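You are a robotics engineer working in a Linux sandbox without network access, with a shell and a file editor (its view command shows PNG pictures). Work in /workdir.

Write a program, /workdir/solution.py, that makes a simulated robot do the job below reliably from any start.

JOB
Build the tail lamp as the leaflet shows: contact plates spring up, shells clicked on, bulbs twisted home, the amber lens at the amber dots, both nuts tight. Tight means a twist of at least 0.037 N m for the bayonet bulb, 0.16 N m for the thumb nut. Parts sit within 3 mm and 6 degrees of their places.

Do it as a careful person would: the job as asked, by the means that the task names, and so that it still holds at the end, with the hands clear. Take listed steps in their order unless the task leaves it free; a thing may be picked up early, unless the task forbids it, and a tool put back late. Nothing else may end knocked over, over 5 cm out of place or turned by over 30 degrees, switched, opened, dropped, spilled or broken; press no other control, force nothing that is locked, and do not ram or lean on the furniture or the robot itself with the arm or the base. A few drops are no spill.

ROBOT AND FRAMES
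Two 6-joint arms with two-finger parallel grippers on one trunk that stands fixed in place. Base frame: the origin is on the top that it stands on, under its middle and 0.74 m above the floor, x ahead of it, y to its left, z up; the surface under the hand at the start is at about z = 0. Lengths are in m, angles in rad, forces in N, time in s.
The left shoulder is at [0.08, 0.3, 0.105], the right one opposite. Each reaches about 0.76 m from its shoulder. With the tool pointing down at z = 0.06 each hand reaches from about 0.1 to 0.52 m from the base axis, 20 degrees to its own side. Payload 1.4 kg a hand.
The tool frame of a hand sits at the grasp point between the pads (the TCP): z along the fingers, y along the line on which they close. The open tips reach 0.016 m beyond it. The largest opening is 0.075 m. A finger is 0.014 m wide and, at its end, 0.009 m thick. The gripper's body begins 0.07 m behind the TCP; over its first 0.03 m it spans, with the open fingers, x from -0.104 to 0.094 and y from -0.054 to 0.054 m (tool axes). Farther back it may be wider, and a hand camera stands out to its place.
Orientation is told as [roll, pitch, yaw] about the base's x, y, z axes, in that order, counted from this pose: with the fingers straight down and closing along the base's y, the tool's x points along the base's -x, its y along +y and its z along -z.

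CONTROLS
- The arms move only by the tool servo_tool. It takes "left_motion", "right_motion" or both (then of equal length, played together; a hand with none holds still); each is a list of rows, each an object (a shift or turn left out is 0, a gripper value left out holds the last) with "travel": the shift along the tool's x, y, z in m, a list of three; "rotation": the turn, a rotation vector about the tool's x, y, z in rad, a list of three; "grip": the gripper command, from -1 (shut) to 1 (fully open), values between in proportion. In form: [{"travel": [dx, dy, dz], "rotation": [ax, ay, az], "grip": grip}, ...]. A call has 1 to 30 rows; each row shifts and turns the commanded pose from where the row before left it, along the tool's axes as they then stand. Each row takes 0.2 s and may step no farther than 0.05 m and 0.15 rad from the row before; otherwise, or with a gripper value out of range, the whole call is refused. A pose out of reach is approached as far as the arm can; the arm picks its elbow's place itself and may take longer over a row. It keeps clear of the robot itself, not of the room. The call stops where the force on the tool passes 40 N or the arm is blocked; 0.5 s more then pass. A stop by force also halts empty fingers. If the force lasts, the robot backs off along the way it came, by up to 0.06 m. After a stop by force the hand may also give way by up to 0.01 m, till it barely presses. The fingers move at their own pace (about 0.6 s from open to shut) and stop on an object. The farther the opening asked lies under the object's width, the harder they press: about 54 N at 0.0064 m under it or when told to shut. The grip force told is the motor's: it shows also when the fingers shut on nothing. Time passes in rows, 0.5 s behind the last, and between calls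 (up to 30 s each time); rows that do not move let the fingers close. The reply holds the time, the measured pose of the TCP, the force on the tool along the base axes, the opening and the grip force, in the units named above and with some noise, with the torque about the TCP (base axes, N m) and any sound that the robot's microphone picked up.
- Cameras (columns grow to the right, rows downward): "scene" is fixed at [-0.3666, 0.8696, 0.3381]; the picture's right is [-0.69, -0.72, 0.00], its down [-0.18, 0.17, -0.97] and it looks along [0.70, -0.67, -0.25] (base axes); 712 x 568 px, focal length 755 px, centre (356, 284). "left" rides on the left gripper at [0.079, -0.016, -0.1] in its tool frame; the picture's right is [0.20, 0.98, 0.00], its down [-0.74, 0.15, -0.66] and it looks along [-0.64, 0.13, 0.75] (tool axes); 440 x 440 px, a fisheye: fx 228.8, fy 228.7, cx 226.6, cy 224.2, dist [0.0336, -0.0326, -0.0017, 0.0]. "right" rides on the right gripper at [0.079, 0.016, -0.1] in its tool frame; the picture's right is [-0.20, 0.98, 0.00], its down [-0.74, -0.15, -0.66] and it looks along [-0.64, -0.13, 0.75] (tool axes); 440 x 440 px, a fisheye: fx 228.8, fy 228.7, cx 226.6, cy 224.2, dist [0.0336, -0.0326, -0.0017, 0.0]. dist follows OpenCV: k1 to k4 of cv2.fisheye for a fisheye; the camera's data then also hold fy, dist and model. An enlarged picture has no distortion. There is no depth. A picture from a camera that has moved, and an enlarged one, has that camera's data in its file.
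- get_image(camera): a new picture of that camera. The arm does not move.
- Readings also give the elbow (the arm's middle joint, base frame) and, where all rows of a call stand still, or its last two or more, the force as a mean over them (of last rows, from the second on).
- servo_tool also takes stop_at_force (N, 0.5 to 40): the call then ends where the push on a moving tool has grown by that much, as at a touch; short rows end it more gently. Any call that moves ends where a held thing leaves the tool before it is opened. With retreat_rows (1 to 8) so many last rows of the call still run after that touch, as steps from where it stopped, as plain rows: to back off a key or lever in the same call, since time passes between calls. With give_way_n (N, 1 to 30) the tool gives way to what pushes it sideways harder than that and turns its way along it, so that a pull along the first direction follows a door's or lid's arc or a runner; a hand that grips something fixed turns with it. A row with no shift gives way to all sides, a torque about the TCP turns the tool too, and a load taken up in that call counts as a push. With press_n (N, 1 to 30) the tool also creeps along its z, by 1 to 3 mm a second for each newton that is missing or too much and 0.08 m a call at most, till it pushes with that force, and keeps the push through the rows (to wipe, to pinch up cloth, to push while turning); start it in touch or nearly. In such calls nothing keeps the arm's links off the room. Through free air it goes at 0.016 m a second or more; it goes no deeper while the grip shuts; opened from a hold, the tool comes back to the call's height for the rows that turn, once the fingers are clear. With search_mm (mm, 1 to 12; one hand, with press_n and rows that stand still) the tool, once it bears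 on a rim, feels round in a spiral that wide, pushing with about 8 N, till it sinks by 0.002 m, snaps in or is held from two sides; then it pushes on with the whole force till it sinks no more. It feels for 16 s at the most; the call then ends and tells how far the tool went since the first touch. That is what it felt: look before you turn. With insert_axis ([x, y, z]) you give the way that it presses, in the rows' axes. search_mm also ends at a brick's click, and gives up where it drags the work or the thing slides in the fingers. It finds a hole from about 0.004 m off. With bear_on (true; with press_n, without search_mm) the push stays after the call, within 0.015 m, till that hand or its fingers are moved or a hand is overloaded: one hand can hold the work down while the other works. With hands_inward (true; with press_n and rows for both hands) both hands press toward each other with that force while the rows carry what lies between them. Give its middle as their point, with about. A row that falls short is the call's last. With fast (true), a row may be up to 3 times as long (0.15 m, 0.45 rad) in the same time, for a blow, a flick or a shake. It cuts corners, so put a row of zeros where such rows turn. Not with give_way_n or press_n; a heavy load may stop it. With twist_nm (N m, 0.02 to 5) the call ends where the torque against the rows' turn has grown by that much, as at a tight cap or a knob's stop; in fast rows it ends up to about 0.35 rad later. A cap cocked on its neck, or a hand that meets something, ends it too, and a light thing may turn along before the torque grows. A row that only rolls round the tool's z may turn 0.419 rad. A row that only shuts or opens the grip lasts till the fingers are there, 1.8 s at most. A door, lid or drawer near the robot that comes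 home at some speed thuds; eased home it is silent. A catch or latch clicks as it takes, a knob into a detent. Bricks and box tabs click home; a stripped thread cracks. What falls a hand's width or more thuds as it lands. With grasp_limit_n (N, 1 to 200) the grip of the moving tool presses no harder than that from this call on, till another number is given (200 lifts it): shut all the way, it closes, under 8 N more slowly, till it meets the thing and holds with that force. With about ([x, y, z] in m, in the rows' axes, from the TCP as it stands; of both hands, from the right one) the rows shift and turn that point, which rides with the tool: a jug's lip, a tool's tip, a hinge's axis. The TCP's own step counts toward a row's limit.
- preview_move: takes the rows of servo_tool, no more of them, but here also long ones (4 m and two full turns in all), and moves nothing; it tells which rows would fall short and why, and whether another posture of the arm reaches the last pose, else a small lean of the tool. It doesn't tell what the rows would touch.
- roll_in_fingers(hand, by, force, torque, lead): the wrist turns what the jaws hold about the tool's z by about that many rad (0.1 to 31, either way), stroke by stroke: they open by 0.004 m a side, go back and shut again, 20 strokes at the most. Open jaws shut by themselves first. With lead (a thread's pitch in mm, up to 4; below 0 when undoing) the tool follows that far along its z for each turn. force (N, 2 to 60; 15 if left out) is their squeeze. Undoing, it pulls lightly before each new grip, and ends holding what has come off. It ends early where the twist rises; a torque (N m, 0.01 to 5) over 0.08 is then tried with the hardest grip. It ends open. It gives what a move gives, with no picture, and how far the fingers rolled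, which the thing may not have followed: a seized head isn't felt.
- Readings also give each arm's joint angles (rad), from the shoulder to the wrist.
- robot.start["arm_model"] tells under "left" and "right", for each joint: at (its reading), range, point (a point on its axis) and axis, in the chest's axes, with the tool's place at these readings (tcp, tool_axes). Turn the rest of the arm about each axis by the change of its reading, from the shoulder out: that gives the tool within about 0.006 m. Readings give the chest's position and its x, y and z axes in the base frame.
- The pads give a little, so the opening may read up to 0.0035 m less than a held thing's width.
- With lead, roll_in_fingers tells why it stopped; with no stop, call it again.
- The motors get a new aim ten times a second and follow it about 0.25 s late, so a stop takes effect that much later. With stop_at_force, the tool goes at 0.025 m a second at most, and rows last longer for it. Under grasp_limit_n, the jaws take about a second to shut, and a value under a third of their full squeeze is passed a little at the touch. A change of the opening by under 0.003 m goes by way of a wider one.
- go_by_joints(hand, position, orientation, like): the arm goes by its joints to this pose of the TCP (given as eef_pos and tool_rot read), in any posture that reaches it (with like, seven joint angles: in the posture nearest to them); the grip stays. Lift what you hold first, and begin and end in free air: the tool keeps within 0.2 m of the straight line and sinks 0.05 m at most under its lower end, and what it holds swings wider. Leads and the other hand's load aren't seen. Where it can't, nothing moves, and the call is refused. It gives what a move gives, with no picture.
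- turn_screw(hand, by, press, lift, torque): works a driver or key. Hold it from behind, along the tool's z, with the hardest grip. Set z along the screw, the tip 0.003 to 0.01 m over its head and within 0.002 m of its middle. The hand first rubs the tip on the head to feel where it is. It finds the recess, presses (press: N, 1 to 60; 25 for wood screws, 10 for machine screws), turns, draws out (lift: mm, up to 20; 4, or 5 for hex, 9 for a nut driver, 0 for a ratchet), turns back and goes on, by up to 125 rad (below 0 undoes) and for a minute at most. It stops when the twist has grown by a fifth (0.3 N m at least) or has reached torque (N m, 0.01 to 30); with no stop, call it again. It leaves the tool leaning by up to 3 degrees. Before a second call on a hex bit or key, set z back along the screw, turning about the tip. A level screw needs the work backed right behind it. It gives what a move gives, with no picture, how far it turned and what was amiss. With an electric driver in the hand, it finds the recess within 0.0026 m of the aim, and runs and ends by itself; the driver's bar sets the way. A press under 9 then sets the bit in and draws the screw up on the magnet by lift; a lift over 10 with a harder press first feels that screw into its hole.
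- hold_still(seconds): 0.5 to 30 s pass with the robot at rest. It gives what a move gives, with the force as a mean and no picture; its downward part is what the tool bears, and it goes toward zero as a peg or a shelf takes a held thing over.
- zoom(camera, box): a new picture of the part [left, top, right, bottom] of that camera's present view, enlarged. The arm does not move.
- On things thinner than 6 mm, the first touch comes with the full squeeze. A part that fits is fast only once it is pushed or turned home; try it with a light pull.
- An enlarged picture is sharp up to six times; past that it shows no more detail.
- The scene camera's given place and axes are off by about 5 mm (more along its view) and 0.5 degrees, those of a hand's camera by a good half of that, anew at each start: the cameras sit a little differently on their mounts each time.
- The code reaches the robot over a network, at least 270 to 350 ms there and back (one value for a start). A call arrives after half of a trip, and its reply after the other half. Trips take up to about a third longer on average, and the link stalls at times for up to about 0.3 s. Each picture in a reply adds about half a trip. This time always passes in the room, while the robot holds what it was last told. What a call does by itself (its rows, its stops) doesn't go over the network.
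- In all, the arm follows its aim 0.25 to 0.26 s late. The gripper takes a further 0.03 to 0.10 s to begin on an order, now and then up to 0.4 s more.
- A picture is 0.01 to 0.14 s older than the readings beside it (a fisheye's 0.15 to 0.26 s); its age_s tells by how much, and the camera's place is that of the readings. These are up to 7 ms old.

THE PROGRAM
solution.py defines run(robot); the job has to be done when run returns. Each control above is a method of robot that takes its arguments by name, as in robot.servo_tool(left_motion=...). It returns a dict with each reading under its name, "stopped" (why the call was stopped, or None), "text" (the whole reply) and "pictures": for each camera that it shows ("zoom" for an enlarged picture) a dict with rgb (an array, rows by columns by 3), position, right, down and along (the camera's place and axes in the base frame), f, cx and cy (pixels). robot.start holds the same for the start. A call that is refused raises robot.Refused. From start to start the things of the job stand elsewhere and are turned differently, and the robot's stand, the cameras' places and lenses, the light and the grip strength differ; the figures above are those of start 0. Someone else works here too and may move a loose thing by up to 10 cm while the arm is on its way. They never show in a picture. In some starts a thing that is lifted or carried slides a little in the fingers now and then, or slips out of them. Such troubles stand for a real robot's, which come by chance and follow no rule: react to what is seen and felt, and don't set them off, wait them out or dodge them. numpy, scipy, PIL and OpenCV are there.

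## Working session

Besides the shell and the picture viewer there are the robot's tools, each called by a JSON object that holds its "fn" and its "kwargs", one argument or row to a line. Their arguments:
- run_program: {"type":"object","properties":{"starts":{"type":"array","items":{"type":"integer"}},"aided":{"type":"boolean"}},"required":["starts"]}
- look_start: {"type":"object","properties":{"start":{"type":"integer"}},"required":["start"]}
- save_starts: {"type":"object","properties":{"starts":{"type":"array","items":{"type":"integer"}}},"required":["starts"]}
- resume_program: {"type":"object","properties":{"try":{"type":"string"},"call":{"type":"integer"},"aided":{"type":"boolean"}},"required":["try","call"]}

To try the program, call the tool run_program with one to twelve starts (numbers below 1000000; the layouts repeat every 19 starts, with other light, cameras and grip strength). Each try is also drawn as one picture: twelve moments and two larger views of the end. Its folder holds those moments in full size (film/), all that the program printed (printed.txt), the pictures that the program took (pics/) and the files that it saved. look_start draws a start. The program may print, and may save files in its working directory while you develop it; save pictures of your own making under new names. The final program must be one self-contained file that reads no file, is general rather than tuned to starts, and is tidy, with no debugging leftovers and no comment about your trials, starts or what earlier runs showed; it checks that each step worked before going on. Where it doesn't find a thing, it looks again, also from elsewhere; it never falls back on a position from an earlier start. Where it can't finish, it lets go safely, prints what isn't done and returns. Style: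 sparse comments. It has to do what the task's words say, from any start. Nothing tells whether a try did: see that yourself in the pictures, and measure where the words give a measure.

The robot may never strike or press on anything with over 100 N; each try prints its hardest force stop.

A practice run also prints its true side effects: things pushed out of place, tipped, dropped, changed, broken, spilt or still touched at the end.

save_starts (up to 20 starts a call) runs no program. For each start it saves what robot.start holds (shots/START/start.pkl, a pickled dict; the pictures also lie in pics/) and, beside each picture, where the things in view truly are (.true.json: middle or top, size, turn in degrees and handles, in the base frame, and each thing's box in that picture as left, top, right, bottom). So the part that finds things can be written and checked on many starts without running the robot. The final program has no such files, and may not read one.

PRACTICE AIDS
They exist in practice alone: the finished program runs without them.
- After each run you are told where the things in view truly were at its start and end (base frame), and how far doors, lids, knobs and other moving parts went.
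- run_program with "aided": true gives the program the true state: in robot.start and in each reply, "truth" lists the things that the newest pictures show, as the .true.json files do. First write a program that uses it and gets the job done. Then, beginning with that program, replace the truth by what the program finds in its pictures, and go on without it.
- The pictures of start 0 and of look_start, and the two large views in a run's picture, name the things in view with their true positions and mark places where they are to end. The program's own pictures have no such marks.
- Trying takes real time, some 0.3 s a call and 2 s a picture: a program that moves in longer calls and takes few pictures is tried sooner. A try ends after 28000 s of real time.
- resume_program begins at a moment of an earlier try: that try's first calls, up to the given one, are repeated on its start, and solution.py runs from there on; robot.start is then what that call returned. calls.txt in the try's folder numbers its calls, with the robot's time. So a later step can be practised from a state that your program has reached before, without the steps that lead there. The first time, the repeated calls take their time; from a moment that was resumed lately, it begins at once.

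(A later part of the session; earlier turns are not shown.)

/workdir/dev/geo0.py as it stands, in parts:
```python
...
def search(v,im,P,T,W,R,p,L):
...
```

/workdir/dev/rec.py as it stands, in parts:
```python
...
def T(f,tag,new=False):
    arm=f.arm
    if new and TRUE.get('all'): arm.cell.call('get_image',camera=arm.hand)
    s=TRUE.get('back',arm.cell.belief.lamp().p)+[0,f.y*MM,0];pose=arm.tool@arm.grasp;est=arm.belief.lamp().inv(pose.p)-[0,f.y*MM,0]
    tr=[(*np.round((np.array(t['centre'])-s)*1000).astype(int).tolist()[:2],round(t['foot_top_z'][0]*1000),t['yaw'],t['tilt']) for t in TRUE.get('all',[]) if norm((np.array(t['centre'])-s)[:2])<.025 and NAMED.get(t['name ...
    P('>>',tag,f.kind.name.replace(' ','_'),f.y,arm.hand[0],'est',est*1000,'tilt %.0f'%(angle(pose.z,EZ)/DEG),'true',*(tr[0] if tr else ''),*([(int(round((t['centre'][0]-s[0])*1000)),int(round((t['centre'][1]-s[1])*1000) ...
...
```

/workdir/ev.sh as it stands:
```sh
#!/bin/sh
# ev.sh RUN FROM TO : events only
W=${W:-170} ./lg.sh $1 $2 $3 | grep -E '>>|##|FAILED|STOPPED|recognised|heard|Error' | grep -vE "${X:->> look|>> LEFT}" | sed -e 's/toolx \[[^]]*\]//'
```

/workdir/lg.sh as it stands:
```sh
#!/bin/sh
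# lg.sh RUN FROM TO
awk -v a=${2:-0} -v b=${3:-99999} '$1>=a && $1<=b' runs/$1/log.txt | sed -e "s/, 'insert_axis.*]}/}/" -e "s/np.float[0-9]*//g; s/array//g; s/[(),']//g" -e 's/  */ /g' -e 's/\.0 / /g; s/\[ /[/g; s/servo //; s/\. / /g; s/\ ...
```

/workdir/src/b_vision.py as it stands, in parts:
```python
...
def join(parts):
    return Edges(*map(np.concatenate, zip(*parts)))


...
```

```bash
cd /workdir; for s in 0 1 5 7 8 9; do echo "== $s"; X='>> look|>> LEFT|>> turned|>> stroke|recognised|## examine|>> sits True|entered .*lens|## take .*lens.*final' W=135 ./ev.sh 028_start$s 0 999 | sed 's/thumb_nut/nut/; s/ est / /'; done
```

```text
== 0
0 ## survey
46 >> amp 3.5
70 >> pressed amber_lens 66 l [1.5 -0.9 15.6] tilt 1 true 0 0 16 -49 0
100 >> pressed red_lens 0 l [-0.4 -0.2 15.8] tilt 0 true 0 0 16 94 0
129 >> pressed white_lens -66 l [-0.4 -0.3 16.5] tilt 0 true 0 -1 16 -28 1
138 ## take bezel [487.1 -210.6 13.6] tilt 0 right cost 1.9 lean 30 final
186 >> STUCK bezel 0 r [0.2 3 30.2] tilt 2 true -1 1 27 -90 2 -1 66 16 0 0 0 16 0 -1 -66 16 0
223 >> STUCK bezel 0 r [-0 2.5 30 ] tilt 3 true 0 1 26 -90 3 1 66 16 0 1 0 16 0 0 -66 16 0
258 >> STUCK bezel 0 r [0.2 2.1 30.1] tilt 1 true -1 1 28 -90 2 -1 66 16 0 0 0 16 0 0 -66 16 0
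258 FAILED in run the bezel does not go into its place
258 ## recover
267 ## take bezel [487.5 -208.9 13.1] tilt 0 right cost 1.9 lean 30 final
316 >> STUCK bezel 0 r [0.6 2.4 30.1] tilt 2 true -1 1 26 -90 2 -1 66 16 0 -1 0 16 0 0 -66 16 0
352 >> STUCK bezel 0 r [0.3 1.6 28.3] tilt 1 true -1 1 26 -90 3 -1 66 16 0 -1 0 16 0 -1 -66 16 0
389 >> STUCK bezel 0 r [0.6 2.6 27.8] tilt 2 true -1 1 24 -90 2 -1 66 16 0 0 0 16 0 0 -66 16 0
389 FAILED in run the bezel does not go into its place
389 ## recover
398 ## take bezel [486.8 -209.1 13.4] tilt 0 right cost 1.9 lean 30 final
446 >> STUCK bezel 0 r [0.5 1.2 30.4] tilt 1 true -1 0 29 -90 1 -1 66 16 0 -1 0 16 0 -1 -66 16 0
483 >> STUCK bezel 0 r [-0.3 1.9 29.1] tilt 2 true -1 1 28 -90 2 -1 66 16 0 -1 0 16 0 0 -66 16 0
520 >> STUCK bezel 0 r [0.5 2.3 30.5] tilt 3 true 0 1 26 -91 2 0 66 16 0 0 0 16 0 0 -66 16 0
520 FAILED in run the bezel does not go into its place
520 ## recover
527 STOPPED budget bezel
527 STOPPED budget thumb nut
== 1
0 ## survey
46 >> amp 5.5
71 >> pressed amber_lens 66 l [1.5 -0 15 ] tilt 0 true 1 0 16 15 0
99 >> pressed red_lens 0 l [0.7 -0.7 13.5] tilt 0 true 0 1 16 22 2
127 >> pressed white_lens -66 l [-0.4 -0.4 17.3] tilt 0 true 1 0 16 19 1
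136 ## take bezel [470.2 -101 14.1] tilt 0 right cost 2.5 lean 30 final
184 >> STUCK bezel 0 r [2.1 4.6 56.7] tilt 0 true 1 3 53 -90 1 0 66 16 0 0 0 16 0 -1 -66 16 0
218 >> STUCK bezel 0 r [1.4 3.8 55.8] tilt 1 true 0 3 54 -90 0 0 66 16 0 0 0 16 0 0 -66 16 0
252 >> STUCK bezel 0 r [0.5 4.3 55.8] tilt 1 true -1 3 54 -89 0 0 66 16 0 0 0 16 0 0 -66 16 0
252 FAILED in run the bezel does not go into its place
252 ## recover
261 ## take bezel [472 -100.9 14.7] tilt 0 right cost 3.2 lean 30 final
311 >> STUCK bezel 0 r [2.2 3.6 27.9] tilt 2 true 1 1 25 -90 2 1 66 16 0 0 0 16 0 0 -66 16 0
346 >> STUCK bezel 0 r [0.1 0.4 26 ] tilt 0 true 0 -2 27 -90 0 0 65 16 0 0 -1 16 0 0 -67 16 0
348 FAILED in look the bezel is not to be seen in the hand
348 ## recover
357 ## take bezel [470.9 -100.5 29.5] tilt 0 right cost 3 lean 30 final
361 FAILED in take the bezel is not where it was
361 ## recover
365 ## take bezel [465.6 -101.7 29.5] tilt 0 right cost 6 lean 30 final
369 FAILED in take the bezel is not where it was
369 ## recover
371 STOPPED budget bezel
374 ## take thumb nut [253 17.8 7.6] tilt 0 left cost 2.5 lean 0 final
393 >> pressed nut 125 l [-0.4 -0.8 20.6] tilt 0 true
395 >> STUCK nut 125 l [0.5 9.5 22.1] tilt 0 true
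402 >> pressed nut 125 l [-1.1 -0.3 20.7] tilt 0 true
407 >> STUCK nut 125 l [-4 4 6.3] tilt 5 true
416 >> pressed nut 125 l [-0.8 -0.4 20.6] tilt 0 true
422 >> entered nut 125 l [-4.8 -0.9 5.9] tilt 3 true
428 FAILED in fasten the thumb nut has come off
430 ## recover
435 FAILED in advance the thumb nut cannot be reached
438 FAILED in advance the thumb nut cannot be reached
441 FAILED in advance the thumb nut cannot be reached
444 FAILED in advance the thumb nut cannot be reached
447 STOPPED budget thumb nut
== 5
0 ## survey
46 >> amp 3.5
70 >> pressed amber_lens 66 l [-1.3 -1.7 16.2] tilt 1 true -1 -1 16 95 1
99 >> pressed red_lens 0 l [0.9 -4.4 15.8] tilt 2 true 0 0 16 108 0
127 >> pressed white_lens -66 l [0.6 -0.6 16.4] tilt 0 true 0 1 16 -100 0
136 ## take bezel [473.5 -147.2 14.3] tilt 0 right cost 1.8 lean 30 final
184 >> STUCK bezel 0 r [-0.2 -2.2 27.5] tilt 1 true -1 -1 26 -90 1 0 65 16 0 0 0 16 0 0 -66 16 0
221 >> STUCK bezel 0 r [-0.4 -0.5 29.5] tilt 2 true -1 1 27 -90 2 0 66 16 0 -1 0 16 0 0 -66 16 0
258 >> STUCK bezel 0 r [0 -2.4 27.7] tilt 1 true -1 -1 28 -90 1 0 65 16 0 0 0 16 0 0 -66 16 0
258 FAILED in run the bezel does not go into its place
258 ## recover
267 ## take bezel [473.5 -143.3 29.9] tilt 0 right cost 2.4 lean 30 final
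297 >> entered bezel 0 r [-0.3 -0.2 23.9] tilt 0 true 0 -1 23 -90 1 0 66 16 1 0 0 17 1 0 -66 17 1
302 >> trial offset [0.9 1.2 0 ]
335 >> STUCK bezel 0 r [3 -1.9 28.2] tilt 1 true 0 -1 28 -90 2 -1 66 21 2 0 0 21 2 0 -66 22 2
349 >> entered bezel 0 r [-0.3 -1.5 24.2] tilt 0 true 0 -1 23 -90 0 0 66 16 0 0 0 17 0 0 -66 17 0
357 ## take thumb nut [257 10.1 7.6] tilt 0 left cost 1.4 lean 0 final
376 >> pressed nut 125 l [-1 0.3 32.1] tilt 0 true 0 0 34 26 0
379 >> entered nut 125 l [-0.6 0.8 32.4] tilt 0 true 1 0 34 27 1
458 >> tight True
465 ## take thumb nut [404.1 -175.5 7.6] tilt 0 right cost 5.5 lean 0 final
483 >> pressed nut -125 r [0.3 -0.6 32.8] tilt 0 true 0 0 34 144 0
486 >> entered nut -125 r [-0.2 -0.4 33.3] tilt 1 true 0 0 35 144 0
488 FAILED in turn the right hand did not get where it was sent
490 ## recover
498 FAILED in advance the thumb nut cannot be reached
520 ## survey
570 STOPPED budget thumb nut
== 7
0 ## survey
46 >> amp 5.5
70 >> pressed amber_lens 66 r [0.2 4 23.5] tilt 2 true -1 4 21 -142 2
104 >> pressed red_lens 0 r [0.3 0.4 15.7] tilt 0 true 0 0 16 -74 0
115 FAILED in travel there is no clear way to a pose
115 ## recover
121 ## take white lens [540.6 47.6 30.6] tilt 0 left cost 6.8 lean 37 to [306 33 0.] 0
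160 >> pressed white_lens -66 r [1.1 -0.8 17.8] tilt 0 true -1 -1 17 12 1
168 ## take bezel [440.7 -566.2 15.5] tilt 0 right cost 1.5 lean 10 final
199 >> entered bezel 0 r [0.5 -0.2 24.1] tilt 0 true 0 1 24 90 1 0 66 16 0 0 0 16 0 0 -66 16 0
202 >> trial offset [-1.5 0.3 0 ]
233 >> entered bezel 0 r [1.7 -0.5 25.4] tilt 0 true 1 1 25 90 1 0 66 16 0 0 0 16 0 0 -66 16 0
237 >> trial offset [0.6 -1.4 0 ]
269 >> STUCK bezel 0 r [2.1 -4.7 52 ] tilt 3 true 1 -3 45 90 3 0 64 15 3 1 -5 14 11 0 -67 16 0
304 >> STUCK bezel 0 r [1.9 -5.3 52.1] tilt 3 true 1 -3 46 89 3 1 64 15 4 0 -4 14 12 0 -66 16 0
338 >> STUCK bezel 0 r [0.2 -3.9 21.8] tilt 2 true 0 -2 24 90 1 0 65 16 0 0 -1 16 0 0 -67 16 0
338 FAILED in run the bezel does not go into its place
338 ## recover
348 ## take bezel [440.6 -566 15.6] tilt 0 right cost 1.6 lean 10 final
383 >> entered bezel 0 r [0.6 2.2 25.3] tilt 0 true -1 2 25 -90 0 0 67 16 0 0 1 16 0 0 -65 16 0
391 ## take thumb nut [219.9 -396.3 7.6] tilt 0 right cost 1.8 lean 0 final
410 >> pressed nut 125 r [-1.6 -1 31 ] tilt 0 true 1 0 34 -76 0
413 >> entered nut 125 r [-1.6 -0.3 31.8] tilt 1 true 0 -1 34 -76 1
497 >> tight True
504 ## take thumb nut [363 -579.3 7.6] tilt 0 right cost 1.3 lean 0 final
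522 >> pressed nut -125 r [1.3 -0.1 30.9] tilt 1 true 0 0 34 159 0
525 >> entered nut -125 r [1.2 0.3 31.2] tilt 1 true 0 0 34 159 0
592 >> tight True
== 8
0 ## survey
48 >> amp 8
73 >> pressed amber_lens 66 l [-0.1 -0.3 15.4] tilt 0 true 0 0 16 120 0
102 >> pressed red_lens 0 l [0.2 -0.7 14.4] tilt 1 true 0 0 16 125 0
132 >> pressed white_lens -66 l [-0.2 -0.4 15.8] tilt 1 true 1 0 16 29 0
141 ## take bezel [485.2 -258.7 14.4] tilt 0 right cost 1.1 lean 10 final
166 >> STUCK bezel 0 r [-0.6 1.4 43.6] tilt 7 true -1 1 22 90 8 -1 66 16 0 0 1 16 0 0 -66 16 0
177 >> STUCK bezel 0 r [2.3 4.9 42.5] tilt 8 true 1 2 22 90 8 0 66 16 0 0 1 16 1 0 -66 16 0
212 >> STUCK bezel 0 r [0.8 1.6 26.8] tilt 1 true 0 -2 25 90 1 0 65 16 0 1 -1 16 0 0 -67 16 0
212 FAILED in run the bezel does not go into its place
212 ## recover
222 ## take bezel [483.5 -260.7 14.8] tilt 0 right cost 1 lean 10 final
272 >> STUCK bezel 0 r [0.3 2.2 27.3] tilt 0 true -1 -1 26 90 1 0 65 16 0 0 -1 16 0 0 -67 16 0
307 >> STUCK bezel 0 r [0.5 2.4 29.7] tilt 3 true 0 0 25 90 2 1 66 16 0 1 0 16 0 1 -66 16 0
345 >> STUCK bezel 0 r [0.7 -1.9 29.2] tilt 2 true -1 -1 25 90 2 0 66 16 0 0 0 16 0 0 -66 16 0
345 FAILED in run the bezel does not go into its place
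345 ## recover
355 ## take bezel [485.8 -264.3 13.8] tilt 0 right cost 1 lean 10 final
405 >> STUCK bezel 0 r [0.6 -0.2 34.6] tilt 3 true -1 1 23 90 3 -1 66 16 0 0 0 16 0 -1 -67 16 0
440 >> STUCK bezel 0 r [1 -2.7 35.5] tilt 2 true -1 -1 24 90 2 0 65 16 0 0 -1 16 0 0 -67 16 0
458 >> entered bezel 0 r [0.2 4.2 22.7] tilt 1 true -1 0 25 90 1 0 66 16 0 -1 0 16 0 -1 -66 16 0
466 ## take thumb nut [379.1 -271.7 7.6] tilt 0 right cost 8 lean 0 to [252 -45 0.] 0
468 FAILED in take the thumb nut is not where it was
468 ## recover
473 ## take thumb nut [434 -246.3 7.6] tilt 0 right cost 8.1 lean 0 to [252 -3 0.] 0
492 ## take thumb nut [253.6 -4.3 7.6] tilt 0 left cost 3.7 lean 0 final
513 >> pressed nut 125 l [-1.5 0.1 30.6] tilt 0 true -1 0 34 -19 0
516 >> entered nut 125 l [-1.4 0.6 30.9] tilt 1 true 0 0 34 -18 2
663 >> tight True
666 STOPPED budget thumb nut
== 9
0 ## survey
48 >> amp 3.5
71 >> pressed amber_lens 66 l [0 -1.3 15.8] tilt 0 true 0 0 16 -145 1
100 >> pressed red_lens 0 l [0.3 -2.7 15.3] tilt 1 true 1 0 16 -138 0
130 >> pressed white_lens -66 l [4.8 -4.7 21.2] tilt 2 true 3 -2 21 80 1
134 >> STUCK white_lens -66 l [6.2 -6 21.4] tilt 8 true 3 1 20 77 7
142 >> pressed white_lens -66 l [1.4 -3.5 13.9] tilt 1 true 0 -1 16 80 0
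151 ## take bezel [461.7 -422.8 17.5] tilt 0 right cost 0.8 lean 10 final
200 >> STUCK bezel 0 r [1 0.9 27.5] tilt 1 true 1 1 27 90 1 0 66 16 0 0 0 16 0 0 -66 16 0
236 >> STUCK bezel 0 r [0.5 0.4 26.9] tilt 1 true -1 1 27 90 1 0 66 16 0 -1 0 16 0 -1 -66 16 0
272 >> STUCK bezel 0 r [0.6 0.2 31.9] tilt 3 true -1 1 25 90 1 0 66 16 0 0 0 16 0 -1 -66 16 0
272 FAILED in run the bezel does not go into its place
272 ## recover
282 ## take bezel [460.9 -421 15.5] tilt 0 right cost 1.5 lean 10 final
311 >> entered bezel 0 r [-0.5 0.4 25.5] tilt 0 true -1 0 24 90 1 0 65 16 0 0 -1 16 0 0 -66 16 0
319 ## take thumb nut [266.6 -262.8 7.6] tilt 0 right cost 3.1 lean 0 final
323 FAILED in take the thumb nut is not where it was
323 ## recover
330 ## take thumb nut [183.3 -261.4 7.6] tilt 0 right cost 3.7 lean 0 final
332 FAILED in travel the right hand did not get where it was sent
332 ## recover
337 ## take thumb nut [349.1 -508.6 7.6] tilt 0 right cost 3.1 lean 0 final
356 >> pressed nut 125 r [0.1 -0.3 31.1] tilt 0 true 0 0 34 -120 0
358 >> STUCK nut 125 r [-1.6 6.2 33.8] tilt 1 true -1 5 37 -120 0
365 >> pressed nut 125 r [-1.3 -1.4 34.2] tilt 0 true -1 -1 37 -120 1
371 >> entered nut 125 r [-2.1 0.5 30.7] tilt 1 true 0 0 34 -119 1
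506 >> tight True
512 ## take thumb nut [188.7 -260 7.6] tilt 0 right cost 1.9 lean 0 final
530 >> pressed nut -125 r [0.5 -0.6 32.3] tilt 0 true 0 0 34 47 0
533 >> entered nut -125 r [0.1 -0.5 32.2] tilt 1 true 0 0 34 47 0
606 >> tight True
```

```bash
cd /workdir; grep -n "class Bezel" -A32 src/c_models.py; W=170 ./lg.sh 028_start0 146 186
```

```text
147:class Bezel(Model):
148-    radius, height, middle = 100 * MM, 5 * MM, EZ * 2.5 * MM
149-
150-    def edges(self, eye):
151-        parts = [rectangle(eye, (28.8, 137.9), 5, 0.2, (70, 16))]
152-        parts += [circle((0, y, 5), 23.6, 36) for y in SOCKETS] + [circle((0, y, 5), 4.15, 12) for y in STUDS]
153-        return join(parts)
154-
155-    def solids(self):
156-        return [block((-29, y, 0), (29, y + 46, 5)) for y in range(-138, 138, 46)]
157-
158-
159-class Fingers(Model):
160-    """The gripper in its tool frame, at an opening."""
161-    radius, middle = 40 * MM, np.zeros(3)
162-
163-    def __init__(self, opening):
164-        self.half = opening / MM / 2 + min(1.04, opening / MM)
165-
166-    def edges(self, eye):
167-        parts = []
168-        for k in (-1, 1):
169-            def at(x, y, z):
170-                return x + 0.2, k * (y + self.half), z + 2.5
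171-            parts += [line(at(6.16, 1.43, 14), at(6.73, 6.53, -15.2), 14, k * EY, DARKER),
172-                      line(at(6.73, 6.53, -15.2), at(6.96, 11.9, -28.3), 14, k * EY, DARKER),
173-                      line(at(3.9, 0.8, 16), at(3.9, 1.8, 16), 6, EZ, DARKER),
174-                      line(at(-4.9, -0.85, 15), at(-38.8, -0.06, -30), 22, -k * EY, DARKER)]
175-        return join(parts)
176-
177-    def solids(self):
178-        levels = [(18.5, -4, 2.2), (-12.5, -27, 6.8), (-27, -39, 12.5), (-48, -64, 26), (-62, -92, 42)]
179-        parts = [block((-95, y, -100), (9, y + 40, -62)) for y in range(-80, 80, 40)]
146 fit Bezel 0.92 219 [488.1 -208.2 29.4] d [0 -0.5 1.5 -0.2 -0 -0.1]
146 fit Bezel 0.93 220 [488.1 -208.2 29.4] d [0 -0.6 1.5 -0.2 -0 -0.1]
146 fit Bezel 0.40 94 [488.5 -208.6 28.4] d [0.5 -1.1 0.5 -1.4 0.2 -0.7]
146 fit Bezel 0.50 118 [487.1 -207.5 26 ] d [-1 0.3 -2 0.9 -0.3 0.9]
146 fit Bezel 0.36 85 [487.8 -208 31.4] d [-0.2 -0.7 3.5 -2.5 -0 -0.5]
146 fit Bezel 0.36 88 [487.5 -206.2 25 ] d [-0.6 1.8 -3.1 0.9 0.7 1.6]
146 fit Bezel 0.38 90 [487.9 -208.6 28.1] d [-0.1 -1.5 0.2 -1.6 0.1 0 ]
146 fit Bezel 0.45 105 [487.9 -205.2 30 ] d [-0.2 2.9 1.9 -1.7 0 0.2]
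147 r 20 t334 [268.7 103.6 104.5] F [3 6 2] Tz0.06 w56.6 
148 fit Lamp 0.00 0 [360.9 110.6 0 ] d [0 0 0 0 0 0.]
148 fit Bezel 0.87 205 [269.6 107.2 96.6] d [-0 -0.1 0.1 -0 -0.1 0 ]
148 fit Bezel 0.87 205 [269.6 107.2 96.6] d [-0 -0.1 0.1 -0 -0.1 0 ]
148 fit Bezel 0.49 117 [269.3 107.2 95 ] d [-0.4 -0.1 -1.4 -2.2 -0.1 -0.7]
148 fit Bezel 0.54 127 [268.7 108.1 93.2] d [-0.9 0.8 -3.4 1.3 0.2 1.1]
148 fit Bezel 0.37 87 [269.3 107.7 99.5] d [-0.4 0.4 3.1 -0.5 0 -0.3]
148 fit Bezel 0.43 97 [268.8 104.4 92.3] d [-0.9 -2.9 -4.4 2.2 0.4 2.1]
148 fit Bezel 0.35 84 [269.4 105.4 92.9] d [-0.2 -2 -3.3 -1.1 0.2 -0.8]
148 fit Bezel 0.40 92 [269.8 106.1 96.6] d [0.2 -1.2 -0.2 -0.5 -0.4 -0.2]
148 >> look bezel 0 r est [-91.3 -1.1 96.6] tilt 1 true 0 66 16 0 0 0 16 0 0 -67 16 0
149 r 10 t339 [362.4 108 94 ] F [-6 -5 -2] Tz-0.06 w56.6 
150 r 8 t342 [360.1 106.9 76.6] F [-1 -1 -2] Tz0.04 w56.6 
151 fit Lamp 1.00 38 [359.5 111.5 0.6] d [-1.4 0.8 0.6 0.1 0.1 0.2]
151 fit Bezel 0.89 211 [362.4 109.8 67.6] d [0 -0.1 -0.1 -0 0.1 -0.1]
151 fit Bezel 0.88 209 [362.4 109.8 67.6] d [0 -0.1 -0.1 -0 0.1 -0.1]
151 fit Bezel 0.58 136 [362.1 107.4 65.9] d [-0.3 -2.5 -1.7 -3.8 0.2 -0.3]
151 fit Bezel 0.40 94 [362 110.5 68.6] d [-0.4 0.6 0.8 0.5 0.2 0.8]
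151 fit Bezel 0.38 91 [362.4 106.1 63.6] d [-0 -3.8 -3.9 -2.5 -0.1 -0.9]
151 fit Bezel 0.44 98 [362.4 110.6 75.9] d [0 0.8 8.1 1 -0.1 1 ]
151 fit Bezel 0.33 77 [362.1 107.6 65.6] d [-0.3 -2.3 -1.8 -0.7 -0.3 0.6]
151 fit Bezel 0.41 96 [362.5 110.2 67 ] d [0.1 0.3 -1.1 -0.5 -0.6 -0.1]
151 >> look bezel 0 r est [1.3 -0.9 67.6] tilt 1 true 0 -1 67 -90 1 0 66 16 0 0 0 16 0 0 -67 16 0
152 r 4 t346 [361.9 106.7 67.7] F [5 5 1] Tz0.03 w56.6 
153 fit Lamp 1.00 37 [361.2 110.6 -0.1] d [0.1 -0.1 -0.1 -0 0 -0 ]
153 fit Bezel 0.86 190 [362.9 110.6 60 ] d [0.1 0.4 0.2 -0 0.5 -0 ]
153 fit Bezel 0.85 188 [362.8 111.4 59.9] d [-0 1.2 0 -0 0 -0 ]
153 fit Bezel 0.86 189 [362.8 111.3 59.9] d [-0 1.1 0.1 -5 -0.1 0 ]
153 fit Bezel 0.41 95 [362.9 113.5 64.1] d [0 3.3 4.1 -0.4 0.6 0.7]
153 fit Bezel 0.42 87 [362.9 109.2 55.4] d [0.1 -1 -4.3 -1.8 0 -0.8]
153 fit Bezel 0.37 84 [363.1 106.5 53.1] d [0.3 -3.7 -6.9 -0.1 0.1 0.3]
153 fit Bezel 0.34 67 [362.7 109.5 58.2] d [-0.2 -0.8 -1.3 -0.9 -0.1 0.2]
153 fit Bezel 0.36 84 [362.7 111.9 61.3] d [-0.1 1.7 1.1 0.8 0.3 -0 ]
153 >> look bezel 0 r est [1.8 -0.1 60 ] tilt 1 true 0 0 60 -90 1 0 66 16 0 0 0 16 0 0 -67 16 0
154 r 4 t349 [360.7 106.4 61.1] F [6 7 0] Tz0.00 w56.6 
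154 settled [-0.4 -0.5 -2.2 -0 0.3 0 ] lead [1.1 2.6 2.9 0.6 -0.3 0.2]
155 r 28 t356 [360.7 106.2 38 ] F [-5 -5 2] Tz-0.01 w56.6 {press_n: 2} 
156 sync r [360.7 106 38.4] 
157 fit Lamp 1.00 33 [361.2 110.8 0 ] d [0.1 0.1 0 0 -0 0 ]
157 fit Bezel 0.96 67 [361.7 110.1 30.3] d [0.1 0.1 0.1 0.1 0 0 ]
157 fit Bezel 0.96 67 [361.7 110.1 30.3] d [0.1 0.1 0.1 0.1 0 0 ]
157 fit Bezel 0.72 56 [362.3 110.3 32.6] d [0.7 0.4 2.5 -3.4 -0.2 -0.5]
157 fit Bezel 0.73 51 [361.6 112.2 30.4] d [0 2.3 0.1 2.2 0.1 0.8]
157 fit Bezel 0.27 27 [361.5 109.2 29.5] d [-0.1 -0.8 -0.6 0.6 0 -0.5]
157 fit Bezel 0.17 9 [361.6 109.3 32.4] d [0 -0.7 2.1 0.5 0 0.1]
157 fit Bezel 0.47 49 [362 111 28.6] d [0.3 1 -1.3 -0.6 -0.1 0.1]
157 fit Bezel 0.18 8 [361.6 110 30.8] d [0 -0.1 0.3 0.4 0 0 ]
157 >> look bezel 0 r est [0.6 -0.5 30.3] tilt 0 true -1 -1 31 -90 1 0 65 16 0 0 -1 16 0 0 -67 16 0
158 r 3 t360 [361.3 109.1 40.6] F [-6 -7 -4] Tz0.08 w56.6 
159 r 28 t367 [361.1 108.5 38.7] F [1 0 3] Tz0.05 w56.6 {press_n: 2} 
160 sync r [361.2 108.5 39.2] 
161 fit Lamp 1.00 33 [361 110.8 0.2] d [-0.1 0.2 0.2 0 -0 0.1]
161 fit Bezel 0.77 50 [362.6 112.6 30.6] d [-0 0.1 -0.4 -0.3 -0.1 -0 ]
161 fit Bezel 0.76 50 [362.6 111.8 30.6] d [-0 -0.8 -0.5 -0.3 -0 0 ]
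161 fit Bezel 0.56 44 [362.9 112.9 32.5] d [0.2 0.3 1.5 -1.9 -0 -0.8]
161 fit Bezel 0.65 34 [363.3 111.8 26.9] d [0.6 -0.7 -4.2 2.4 -0 -0.4]
161 fit Bezel 0.45 45 [363 112.3 31.4] d [0.3 -0.2 0.4 -0.5 0.2 -1.2]
161 fit Bezel 0.28 16 [362.6 112.8 32.3] d [-0.1 0.2 1.1 0.3 0 -0.2]
161 fit Bezel 0.45 46 [362.4 114.1 30.8] d [-0.2 1.5 -0.1 -1.5 -0.3 0.7]
161 fit Bezel 0.20 9 [362.7 112.6 30.7] d [0 0 -0.6 0.1 -0.1 0.2]
161 >> look bezel 0 r est [1.6 2 30.6] tilt 0 true 0 1 32 -90 1 0 66 16 0 0 0 16 0 0 -66 16 0
162 r 28 t376 [361 108.6 39 ] F [-6 -7 -2] Tz0.01 w56.6 {press_n: 2} 
163 sync r [361 108.3 39.2] 
164 fit Lamp 1.00 33 [360.9 110.7 0.1] d [-0.2 0.1 0.1 0 0 0 ]
164 fit Bezel 0.93 64 [362.1 112.6 30.7] d [-0.1 -0 -0 -0 -0 0.1]
164 fit Bezel 0.91 63 [362.2 112.2 30.7] d [-0.1 -0.4 -0 0 -0 0.1]
164 fit Bezel 0.74 62 [363 113.2 34.5] d [0.8 0.5 3.7 -2 -0.2 -0.7]
164 fit Bezel 0.77 47 [361.8 111.9 29.3] d [-0.4 -0.7 -1.5 4 0.2 0.3]
164 fit Bezel 0.50 49 [362.7 112.6 31.1] d [0.5 -0.1 0.4 -0.7 0.2 -1.4]
164 fit Bezel 0.19 10 [362.2 112.7 31.6] d [-0.1 0.1 0.8 0 0 -0.1]
164 fit Bezel 0.49 49 [362.1 112.4 30.3] d [-0.2 -0.4 -0.3 -1.6 -0.4 0.7]
164 fit Bezel 0.18 8 [362.3 112.2 29.9] d [0 -0.3 -1.1 1.4 0 0 ]
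164 >> look bezel 0 r est [1.1 2 30.7] tilt 1 true 0 1 31 -90 1 0 67 16 0 0 1 16 0 0 -65 16 0
165 r 28 t386 [360.6 108.3 37 ] F [3 2 9] Tz-0.08 w56.9 {press_n: 2} 
166 sync r [360.4 109 37.7] 
167 fit Lamp 1.00 32 [361.3 110.6 -0.1] d [0.1 -0 -0.1 -0 -0 -0 ]
167 fit Bezel 0.93 65 [361.1 113.3 30 ] d [0.1 0 0.4 0.2 -0 -0 ]
167 fit Bezel 0.93 65 [361.1 113.4 30.1] d [0.1 0.2 0.5 0.3 0 -0.1]
167 fit Bezel 0.80 64 [361.1 114.4 30.4] d [0.1 1.1 0.9 -0.3 0.2 -1.3]
167 fit Bezel 0.91 62 [360.9 112.8 29.6] d [-0 -0.4 -0.1 5 0.1 0.1]
167 fit Bezel 0.38 38 [360.9 113.7 34.7] d [-0.1 0.4 5.2 -0.8 0.3 -0.1]
167 fit Bezel 0.18 12 [360.9 113.6 32.4] d [-0.1 0.4 2.7 0.9 0.1 0.1]
167 fit Bezel 0.40 42 [360.8 113.7 30.1] d [-0.2 0.3 0.7 -2.5 -0 0.2]
167 fit Bezel 0.20 8 [361 112.7 28.3] d [0 -0.5 -1.5 -0.7 -0 0 ]
167 >> look bezel 0 r est [0 2.6 30 ] tilt 1 true -1 1 30 -90 1 0 66 16 0 0 0 16 0 -1 -66 16 0
168 r 28 t395 [361 108.1 36.9] F [1 3 8] Tz-0.05 w57 {press_n: 2} 
169 sync r [360.8 108.6 37.6] 
170 fit Lamp 1.00 33 [361.6 110.5 -0.2] d [0.5 -0.1 -0.2 -0 -0 -0 ]
170 fit Bezel 0.97 69 [361.4 113.2 30.3] d [0.1 0 0.2 0.1 0.1 -0 ]
170 fit Bezel 0.99 70 [361.4 113.6 30.3] d [0.1 0.4 0.3 0.2 0.1 -0 ]
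170 fit Bezel 0.79 60 [361.9 114.6 32.3] d [0.6 1.4 2.3 -3.6 -0.1 -0.4]
170 fit Bezel 0.97 67 [361.4 113.7 30.2] d [0 0.5 0.1 5.1 0.2 0 ]
170 fit Bezel 0.37 37 [361.1 112.8 33.7] d [-0.3 -0.4 3.7 -0.3 0.2 -0.4]
170 fit Bezel 0.19 10 [361.3 112.1 29.8] d [-0.1 -1.1 -0.4 -1.2 -0.1 -0.4]
170 fit Bezel 0.43 42 [361.2 113.7 27.6] d [-0.2 0.5 -2.4 -1.6 -0 0.5]
170 fit Bezel 0.20 8 [361.4 113 29.4] d [0 -0.2 -0.8 1.5 0 0.1]
170 >> look bezel 0 r est [0.4 2.6 30.3] tilt 1 true -1 1 29 -90 1 0 66 16 0 0 0 16 0 -1 -66 16 0
171 r 28 t404 [360.4 108.8 37.9] F [-7 -7 -2] Tz-0.01 w57 {press_n: 2} 
172 sync r [360.3 108.7 38.1] 
173 fit Lamp 1.00 33 [361.2 110.6 -0.1] d [0.2 -0 -0.1 -0 -0 -0 ]
173 fit Bezel 0.97 68 [361.4 113.3 30.8] d [0 0 0.1 0 0.1 0 ]
173 fit Bezel 0.99 70 [361.4 113.7 30.8] d [0 0.4 0.1 0 0.1 -0 ]
173 fit Bezel 0.83 64 [362.2 114.9 34 ] d [0.8 1.6 3.3 -2.9 -0.1 -0.6]
173 fit Bezel 0.55 23 [362 112.6 21.9] d [0.6 -0.8 -8.9 -0.8 -0.1 -0.3]
173 fit Bezel 0.38 38 [361.1 113.2 35 ] d [-0.3 -0.1 4.4 -1.2 0.1 -0.2]
173 fit Bezel 0.24 16 [361.3 113.4 30.9] d [-0.1 0 0 -0.8 -0 -0.3]
173 fit Bezel 0.46 47 [361.2 113.5 29.5] d [-0.2 0.2 -1.1 -2.8 -0 0.1]
173 fit Bezel 0.17 7 [361.4 112.7 28.9] d [0 -0.6 -2 -0.9 0 0 ]
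173 >> look bezel 0 r est [0.4 2.7 30.8] tilt 1 true -1 1 29 -90 1 -1 66 16 0 -1 0 16 0 -1 -66 16 0
174 r 28 t414 [359.8 108.9 37.3] F [3 3 9] Tz-0.04 w57 {press_n: 2} 
175 sync r [359.9 109 38.1] 
176 fit Lamp 1.00 33 [360.9 110.7 0.1] d [-0.2 0 0.1 0 0 0 ]
176 fit Bezel 0.96 64 [361.4 113.5 30.6] d [0 0 -0.1 -0 0.1 0 ]
176 fit Bezel 0.96 64 [361.4 113.8 30.6] d [-0 0.3 -0.1 -0.1 0.1 0 ]
176 fit Bezel 0.81 61 [361.7 114.4 31.6] d [0.2 1 1 -0.8 0.2 -1.2]
176 fit Bezel 0.94 64 [361.4 113.9 30.6] d [-0 0.5 -0.1 4.9 0.2 0 ]
176 fit Bezel 0.36 36 [361.1 113 34.5] d [-0.3 -0.4 3.9 -1 0 -0.1]
176 fit Bezel 0.18 7 [361.3 113.8 32.3] d [-0.1 0.3 1.5 0.1 0 -0.1]
176 fit Bezel 0.32 33 [361.6 113.3 28 ] d [0.2 -0.1 -2.5 -1.4 0.2 -0.6]
176 fit Bezel 0.17 7 [361.4 112.9 28.7] d [0 -0.6 -2.1 -1 0 -0 ]
176 >> look bezel 0 r est [0.4 2.8 30.6] tilt 2 true -1 1 28 -90 2 -1 66 16 0 0 0 16 0 -1 -66 16 0
177 r 28 t423 [360.1 108.3 37.1] F [2 3 8] Tz-0.06 w57 {press_n: 2} 
178 sync r [360.8 108.6 37.9] 
179 fit Lamp 1.00 32 [361.8 110.6 -0.2] d [0.7 -0.1 -0.2 0 -0.1 -0 ]
179 fit Bezel 0.97 64 [361.4 113.1 30.3] d [0 0 0.1 0 0.1 0 ]
179 fit Bezel 0.97 65 [361.4 113.4 30.4] d [0 0.3 0.1 0.1 0 -0 ]
179 fit Bezel 0.80 60 [362 113.8 32.7] d [0.6 0.8 2.5 -3.5 -0.1 -0.5]
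179 fit Bezel 0.97 65 [361.4 113.6 30.3] d [-0 0.5 0 5 0.2 0 ]
179 fit Bezel 0.33 33 [361.2 113.6 34.8] d [-0.2 0.5 4.6 -1.1 0.1 -0.2]
179 fit Bezel 0.17 11 [361.2 113.9 36 ] d [-0.2 0.8 5.7 0.2 0.1 0.3]
179 fit Bezel 0.37 38 [361.3 113.4 30.9] d [-0.1 0.4 0.8 -2.8 -0.1 0.1]
179 fit Bezel 0.16 7 [361.4 112.8 29 ] d [0 -0.4 -1.4 1.1 0.1 0 ]
179 >> look bezel 0 r est [0.4 2.5 30.3] tilt 2 true -1 1 28 -90 2 -1 66 16 0 0 0 16 0 -1 -66 16 0
180 r 28 t433 [359.2 109.1 38.3] F [-6 -7 -1] Tz0.00 w57 {press_n: 2} 
181 sync r [359.3 109.1 38.6] 
182 fit Lamp 1.00 33 [360.3 110.8 0.3] d [-0.8 0.2 0.3 0 0.1 0.1]
182 fit Bezel 0.95 62 [361.3 113.5 30.5] d [-0 0 -0 -0 0 0.]
182 fit Bezel 0.95 62 [361.2 113.8 30.5] d [-0 0.2 -0 -0.1 0 0 ]
182 fit Bezel 0.93 65 [361.4 113.6 31 ] d [0.1 0.1 0.5 -4.7 -0.2 -0.1]
182 fit Bezel 0.77 49 [361.1 113.2 29.8] d [-0.2 -0.3 -0.8 2.5 0.1 0.7]
182 fit Bezel 0.33 32 [361.1 114.1 34.8] d [-0.1 0.6 4.4 -1.2 0.1 -0.4]
182 fit Bezel 0.30 20 [361 114.1 34.5] d [-0.2 0.5 3.9 1.6 0.1 -0 ]
182 fit Bezel 0.45 45 [361.6 114.2 29.1] d [0.3 0.7 -1.2 -2.6 0.2 -0.7]
182 fit Bezel 0.16 7 [361.3 113.2 29 ] d [0 -0.4 -1.7 0.8 0 -0 ]
182 >> look bezel 0 r est [0.2 2.9 30.5] tilt 2 true -1 1 27 -90 2 -1 66 16 0 0 0 16 0 -1 -66 16 0
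183 r 28 t442 [359.9 109.2 37.6] F [1 1 4] Tz0.04 w57 {press_n: 2} 
184 sync r [359.9 109.3 38.1] 
185 fit Lamp 1.00 33 [361.2 110.7 0.1] d [0.1 0.1 0.1 0 -0 0 ]
185 fit Bezel 0.95 61 [361.2 113.6 30.2] d [-0 0 0.1 0 0.1 -0 ]
185 fit Bezel 0.94 61 [361.2 113.9 30.2] d [-0 0.4 0.1 0 0 -0 ]
185 fit Bezel 0.71 49 [361.3 113.8 30.4] d [0.1 0.2 0.3 -2.2 0 -0.9]
185 fit Bezel 0.95 61 [361.2 114.2 30.2] d [-0 0.6 0 5 0.2 0 ]
185 fit Bezel 0.34 33 [361.1 114.4 35 ] d [-0.1 0.8 4.9 -1.3 0.1 -0.2]
185 fit Bezel 0.16 6 [361.1 113.9 32.2] d [-0.1 0.3 2 0.4 0.1 -0.1]
185 fit Bezel 0.45 44 [361.2 113.9 29.1] d [-0 0.4 -0.9 -3.1 -0 -0.3]
185 fit Bezel 0.19 8 [361.3 113.2 28.7] d [0 -0.4 -1.6 0.9 0 0.1]
185 >> look bezel 0 r est [0.2 3 30.2] tilt 2 true -1 1 27 -90 2 -1 66 16 0 0 0 16 0 -1 -66 16 0
186 >> STUCK bezel 0 r est [0.2 3 30.2] tilt 2 true -1 1 27 -90 2 -1 66 16 0 0 0 16 0 -1 -66 16 0
```

```bash
cd /workdir; cat > dev/m41.py <<'E'
import re,sys,glob
for st in (0,1,2,5,7,8,9,11,13,15,16,17):
    L=open(f'/workdir/runs/028_start{st}/log.txt').read().split('\n');out=[];press=0
    for l in L:
        if '## take bezel' in l: out.append('\n T(%s)'%re.search(r'lean (\d+)',l)[1])
        if 'trial offset' in l: out.append('\n   off')
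        if 'settled' in l: press=0;settled=1;out.append('|') if out and 'nut' not in ''.join(out) else 0
        if 'press_n' in l: press+=1
        m=re.search(r'>> look bezel 0 . est \[(.*?)\] tilt (\d+) true (-?\d+) (-?\d+) (\d+) -?\d+ (\d+)',l)
        if m and 0<press<=3: out.append(' %s/%s(%.0f/%s)'%(m[5],m[6],float(m[1].split()[2]),m[2]))
        if '>> entered bezel' in l: out.append(' IN')
        if '## take thumb' in l: break
    print(st,''.join(out))
E
python3 dev/m41.py
```

```text
0 
 T(30)|||
 T(30)|||
 T(30)|||
1 
 T(30)|||
 T(30)||
 T(30)
 T(30)
2 
 T(20)|||
 T(20)| IN
5 
 T(30)|||
 T(30)| IN|
   off| IN
7 
 T(10)| IN|
   off IN|
   off||
 T(10)| IN
8 
 T(10)|||
 T(10)|||
 T(10)||| IN
9 
 T(10)|||
 T(10)| IN
11 
 T(20)|||
 T(20)|||
 T(20)|||
13 
 T(20)| IN|
   off IN|
   off IN
15 
 T(30)|||
 T(30)|||
 T(30)|| IN
16 
 T(43)||| IN|
   off IN|
   off IN
17 
 T(30)|||
 T(30)| IN|
   off IN|
   off IN
```

```bash
cd /workdir; grep -m2 '>> look bezel' runs/028_start0/log.txt | tail -1; grep '>> look bezel' runs/028_start0/log.txt | sed -n 4p; sed -i 's/true (-?\\d+) (-?\\d+) (\\d+) -?\\d+ (\\d+)/true (-?\\d+) (-?\\d+) (\\d+) -?[\\d.]+ (\\d+)/' dev/m41.py; python3 dev/m41.py
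```

```text
151 >> look bezel 0 r est [ 1.3 -0.9 67.6] tilt 1 true 0 -1 67 -90.0 1 (0, 66, 16, 0) (0, 0, 16, 0) (0, -67, 16, 0)
157 >> look bezel 0 r est [ 0.6 -0.5 30.3] tilt 0 true -1 -1 31 -90.0 1 (0, 65, 16, 0) (0, -1, 16, 0) (0, -67, 16, 0)
0 
 T(30) 67/1(68/1) 60/1(60/1)| 31/1(30/0) 32/1(31/0) 31/1(31/1)| 46/1(46/0) 31/1(30/1) 32/2(31/0)| 31/1(30/0) 30/1(31/0) 31/1(30/1)
 T(30)| 30/1(29/0) 29/1(28/0) 28/1(29/1)| 43/3(50/2) 23/3(29/2) 24/3(29/2)| 29/1(29/0) 29/1(29/0) 28/1(29/1)
 T(30)| 53/1(53/1) 52/2(53/1) 52/2(53/1)| 30/1(30/0) 30/1(30/0) 30/1(29/0)| 30/1(30/0) 31/0(31/1) 30/1(30/1)
1 
 T(30) 62/2(67/1) 55/1(62/1)| 54/0(57/1) 53/1(58/0) 53/1(57/0)| 54/1(56/1) 50/1(56/1) 52/1(56/0)| 53/1(57/1) 53/1(57/1) 54/0(56/0)
 T(30)| 48/2(53/2) 26/1(28/1) 27/1(28/1)| 29/0(30/1) 28/0(28/0) 28/0(27/0)
 T(30)
 T(30)
2 
 T(20) 68/1(70/0) 60/1(61/1)| 27/1(29/1) 29/1(28/1) 29/1(28/1)| 28/1(28/1) 28/1(27/1) 28/1(28/1)| 30/1(29/0) 29/1(28/0) 27/1(28/2)
 T(20)| 26/1(26/0) 25/1(26/1) 25/1(26/1) IN
5 
 T(30) 69/1(69/0) 58/1(58/0)| 29/1(28/0) 30/1(28/0) 29/1(28/0)| 30/1(29/0) 31/1(30/0) 30/1(30/1)| 28/1(29/0) 28/1(29/0) 28/1(28/0)
 T(30)| 23/1(26/1) 23/2(26/1) 23/1(24/0) IN 56/1(59/0)|
   off 29/1(29/1) 29/1(28/1) 29/2(29/1)| 23/1(26/1) 24/1(26/1) 23/1(24/0) IN
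7 
 T(10) 71/1(71/0) 60/1(60/0)| 41/1(41/0) 29/1(28/1) 24/1(24/0) IN 60/1(61/0)|
   off 53/1(54/0) 52/1(54/1) 52/1(54/1) IN|
   off 53/1(53/0) 51/1(53/1) 50/1(53/1)| 54/1(54/0) 52/1(54/0) 51/1(53/1)| 54/0(53/0) 52/1(53/0) 48/2(52/2)
 T(10)| 53/0(53/1) 38/0(38/0) 27/0(27/0) IN
8 
 T(10) 70/0(72/0) 55/1(59/0)| 44/3(53/2) 22/8(44/7) 53/1(58/1)| 40/4(51/3) 22/8(42/8) 59/1(61/1)| 52/1(54/1) 25/1(28/0) 23/2(28/0)
 T(10)| 38/4(50/4) 23/2(27/5) 23/2(27/1)| 36/2(42/1) 35/1(39/0) 27/1(30/2)| 39/0(39/0) 27/0(27/0) 27/0(27/0)
 T(10)| 33/1(33/0) 25/1(26/1) 25/2(26/1)| 33/1(40/1) 24/1(33/2) 24/1(33/3)| 43/3(50/3) 22/4(31/3) 26/1(27/3) IN
9 
 T(10) 68/1(70/0) 57/0(59/0)| 33/0(34/0) 26/1(27/1) 26/0(27/0)| 35/0(36/0) 27/0(27/0) 27/0(28/0)| 38/0(38/0) 27/1(27/1) 27/0(27/0)
 T(10)| 34/0(34/0) 24/1(26/0) 24/1(26/0) IN
11 
 T(20) 65/0(70/0) 56/1(61/0)| 49/1(56/1) 34/2(43/2) 23/2(32/1)| 46/2(55/2) 28/2(38/2) 23/2(32/1)| 36/0(41/0) 29/0(33/0) 28/0(32/0)
 T(20)| 40/4(55/4) 23/3(37/3) 23/1(31/1)| 34/1(40/0) 24/2(30/1) 24/2(30/0)| 33/2(40/1) 24/1(30/0) 24/2(30/0)
 T(20)| 46/2(56/2) 28/6(48/6) 54/0(60/0)| 33/1(38/0) 28/1(33/0) 29/1(33/1)| 44/2(55/2) 28/2(34/3) 23/2(28/3)
13 
 T(20) 67/1(68/1) 59/0(59/0)| 37/0(37/1) 25/1(27/1) 25/1(27/0) IN|
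   off 54/0(54/0) 44/1(46/1) 24/1(24/0) IN 61/1(62/1)|
   off 40/1(40/0) 25/0(26/0) IN
15 
 T(30) 71/0(72/0) 54/1(58/1)| 45/3(52/2) 35/5(48/4) 23/4(32/4)| 31/1(30/0) 30/1(31/0) 30/1(31/1)| 31/1(31/0) 31/1(31/1) 29/1(30/1)
 T(30)| 29/0(29/0) 28/1(28/1) 27/1(28/1)| 27/1(28/1) 28/1(28/0) 28/0(28/0)| 30/1(32/1) 31/1(32/0) 28/1(28/0)
 T(30)| 29/1(28/0) 29/1(28/0) 29/1(28/1)| 23/2(26/1) 23/2(26/1) 23/2(27/2) IN
16 
 T(43) 68/1(70/1) 59/0(60/0)| 51/1(52/1) 37/5(48/5) 61/0(62/0)| 50/1(52/1) 28/5(40/5) 59/0(59/0)| 49/1(52/2) 33/2(38/2) 23/1(24/1) IN 60/0(59/0)|
   off 33/0(33/0) 24/0(23/0) IN 61/1(61/0)|
   off 33/1(33/1) 24/0(23/1) IN
17 
 T(30) 64/1(66/1) 62/1(63/1)| 55/0(54/1) 31/0(30/1) 31/1(30/0)| 32/0(29/1) 31/1(30/1) 30/1(29/1)| 37/1(36/1) 31/1(29/0) 31/0(28/1)
 T(30)| 23/0(23/0) IN 60/0(60/1)|
   off 23/1(24/0) IN 63/1(62/1)|
   off 23/1(23/0) IN
```

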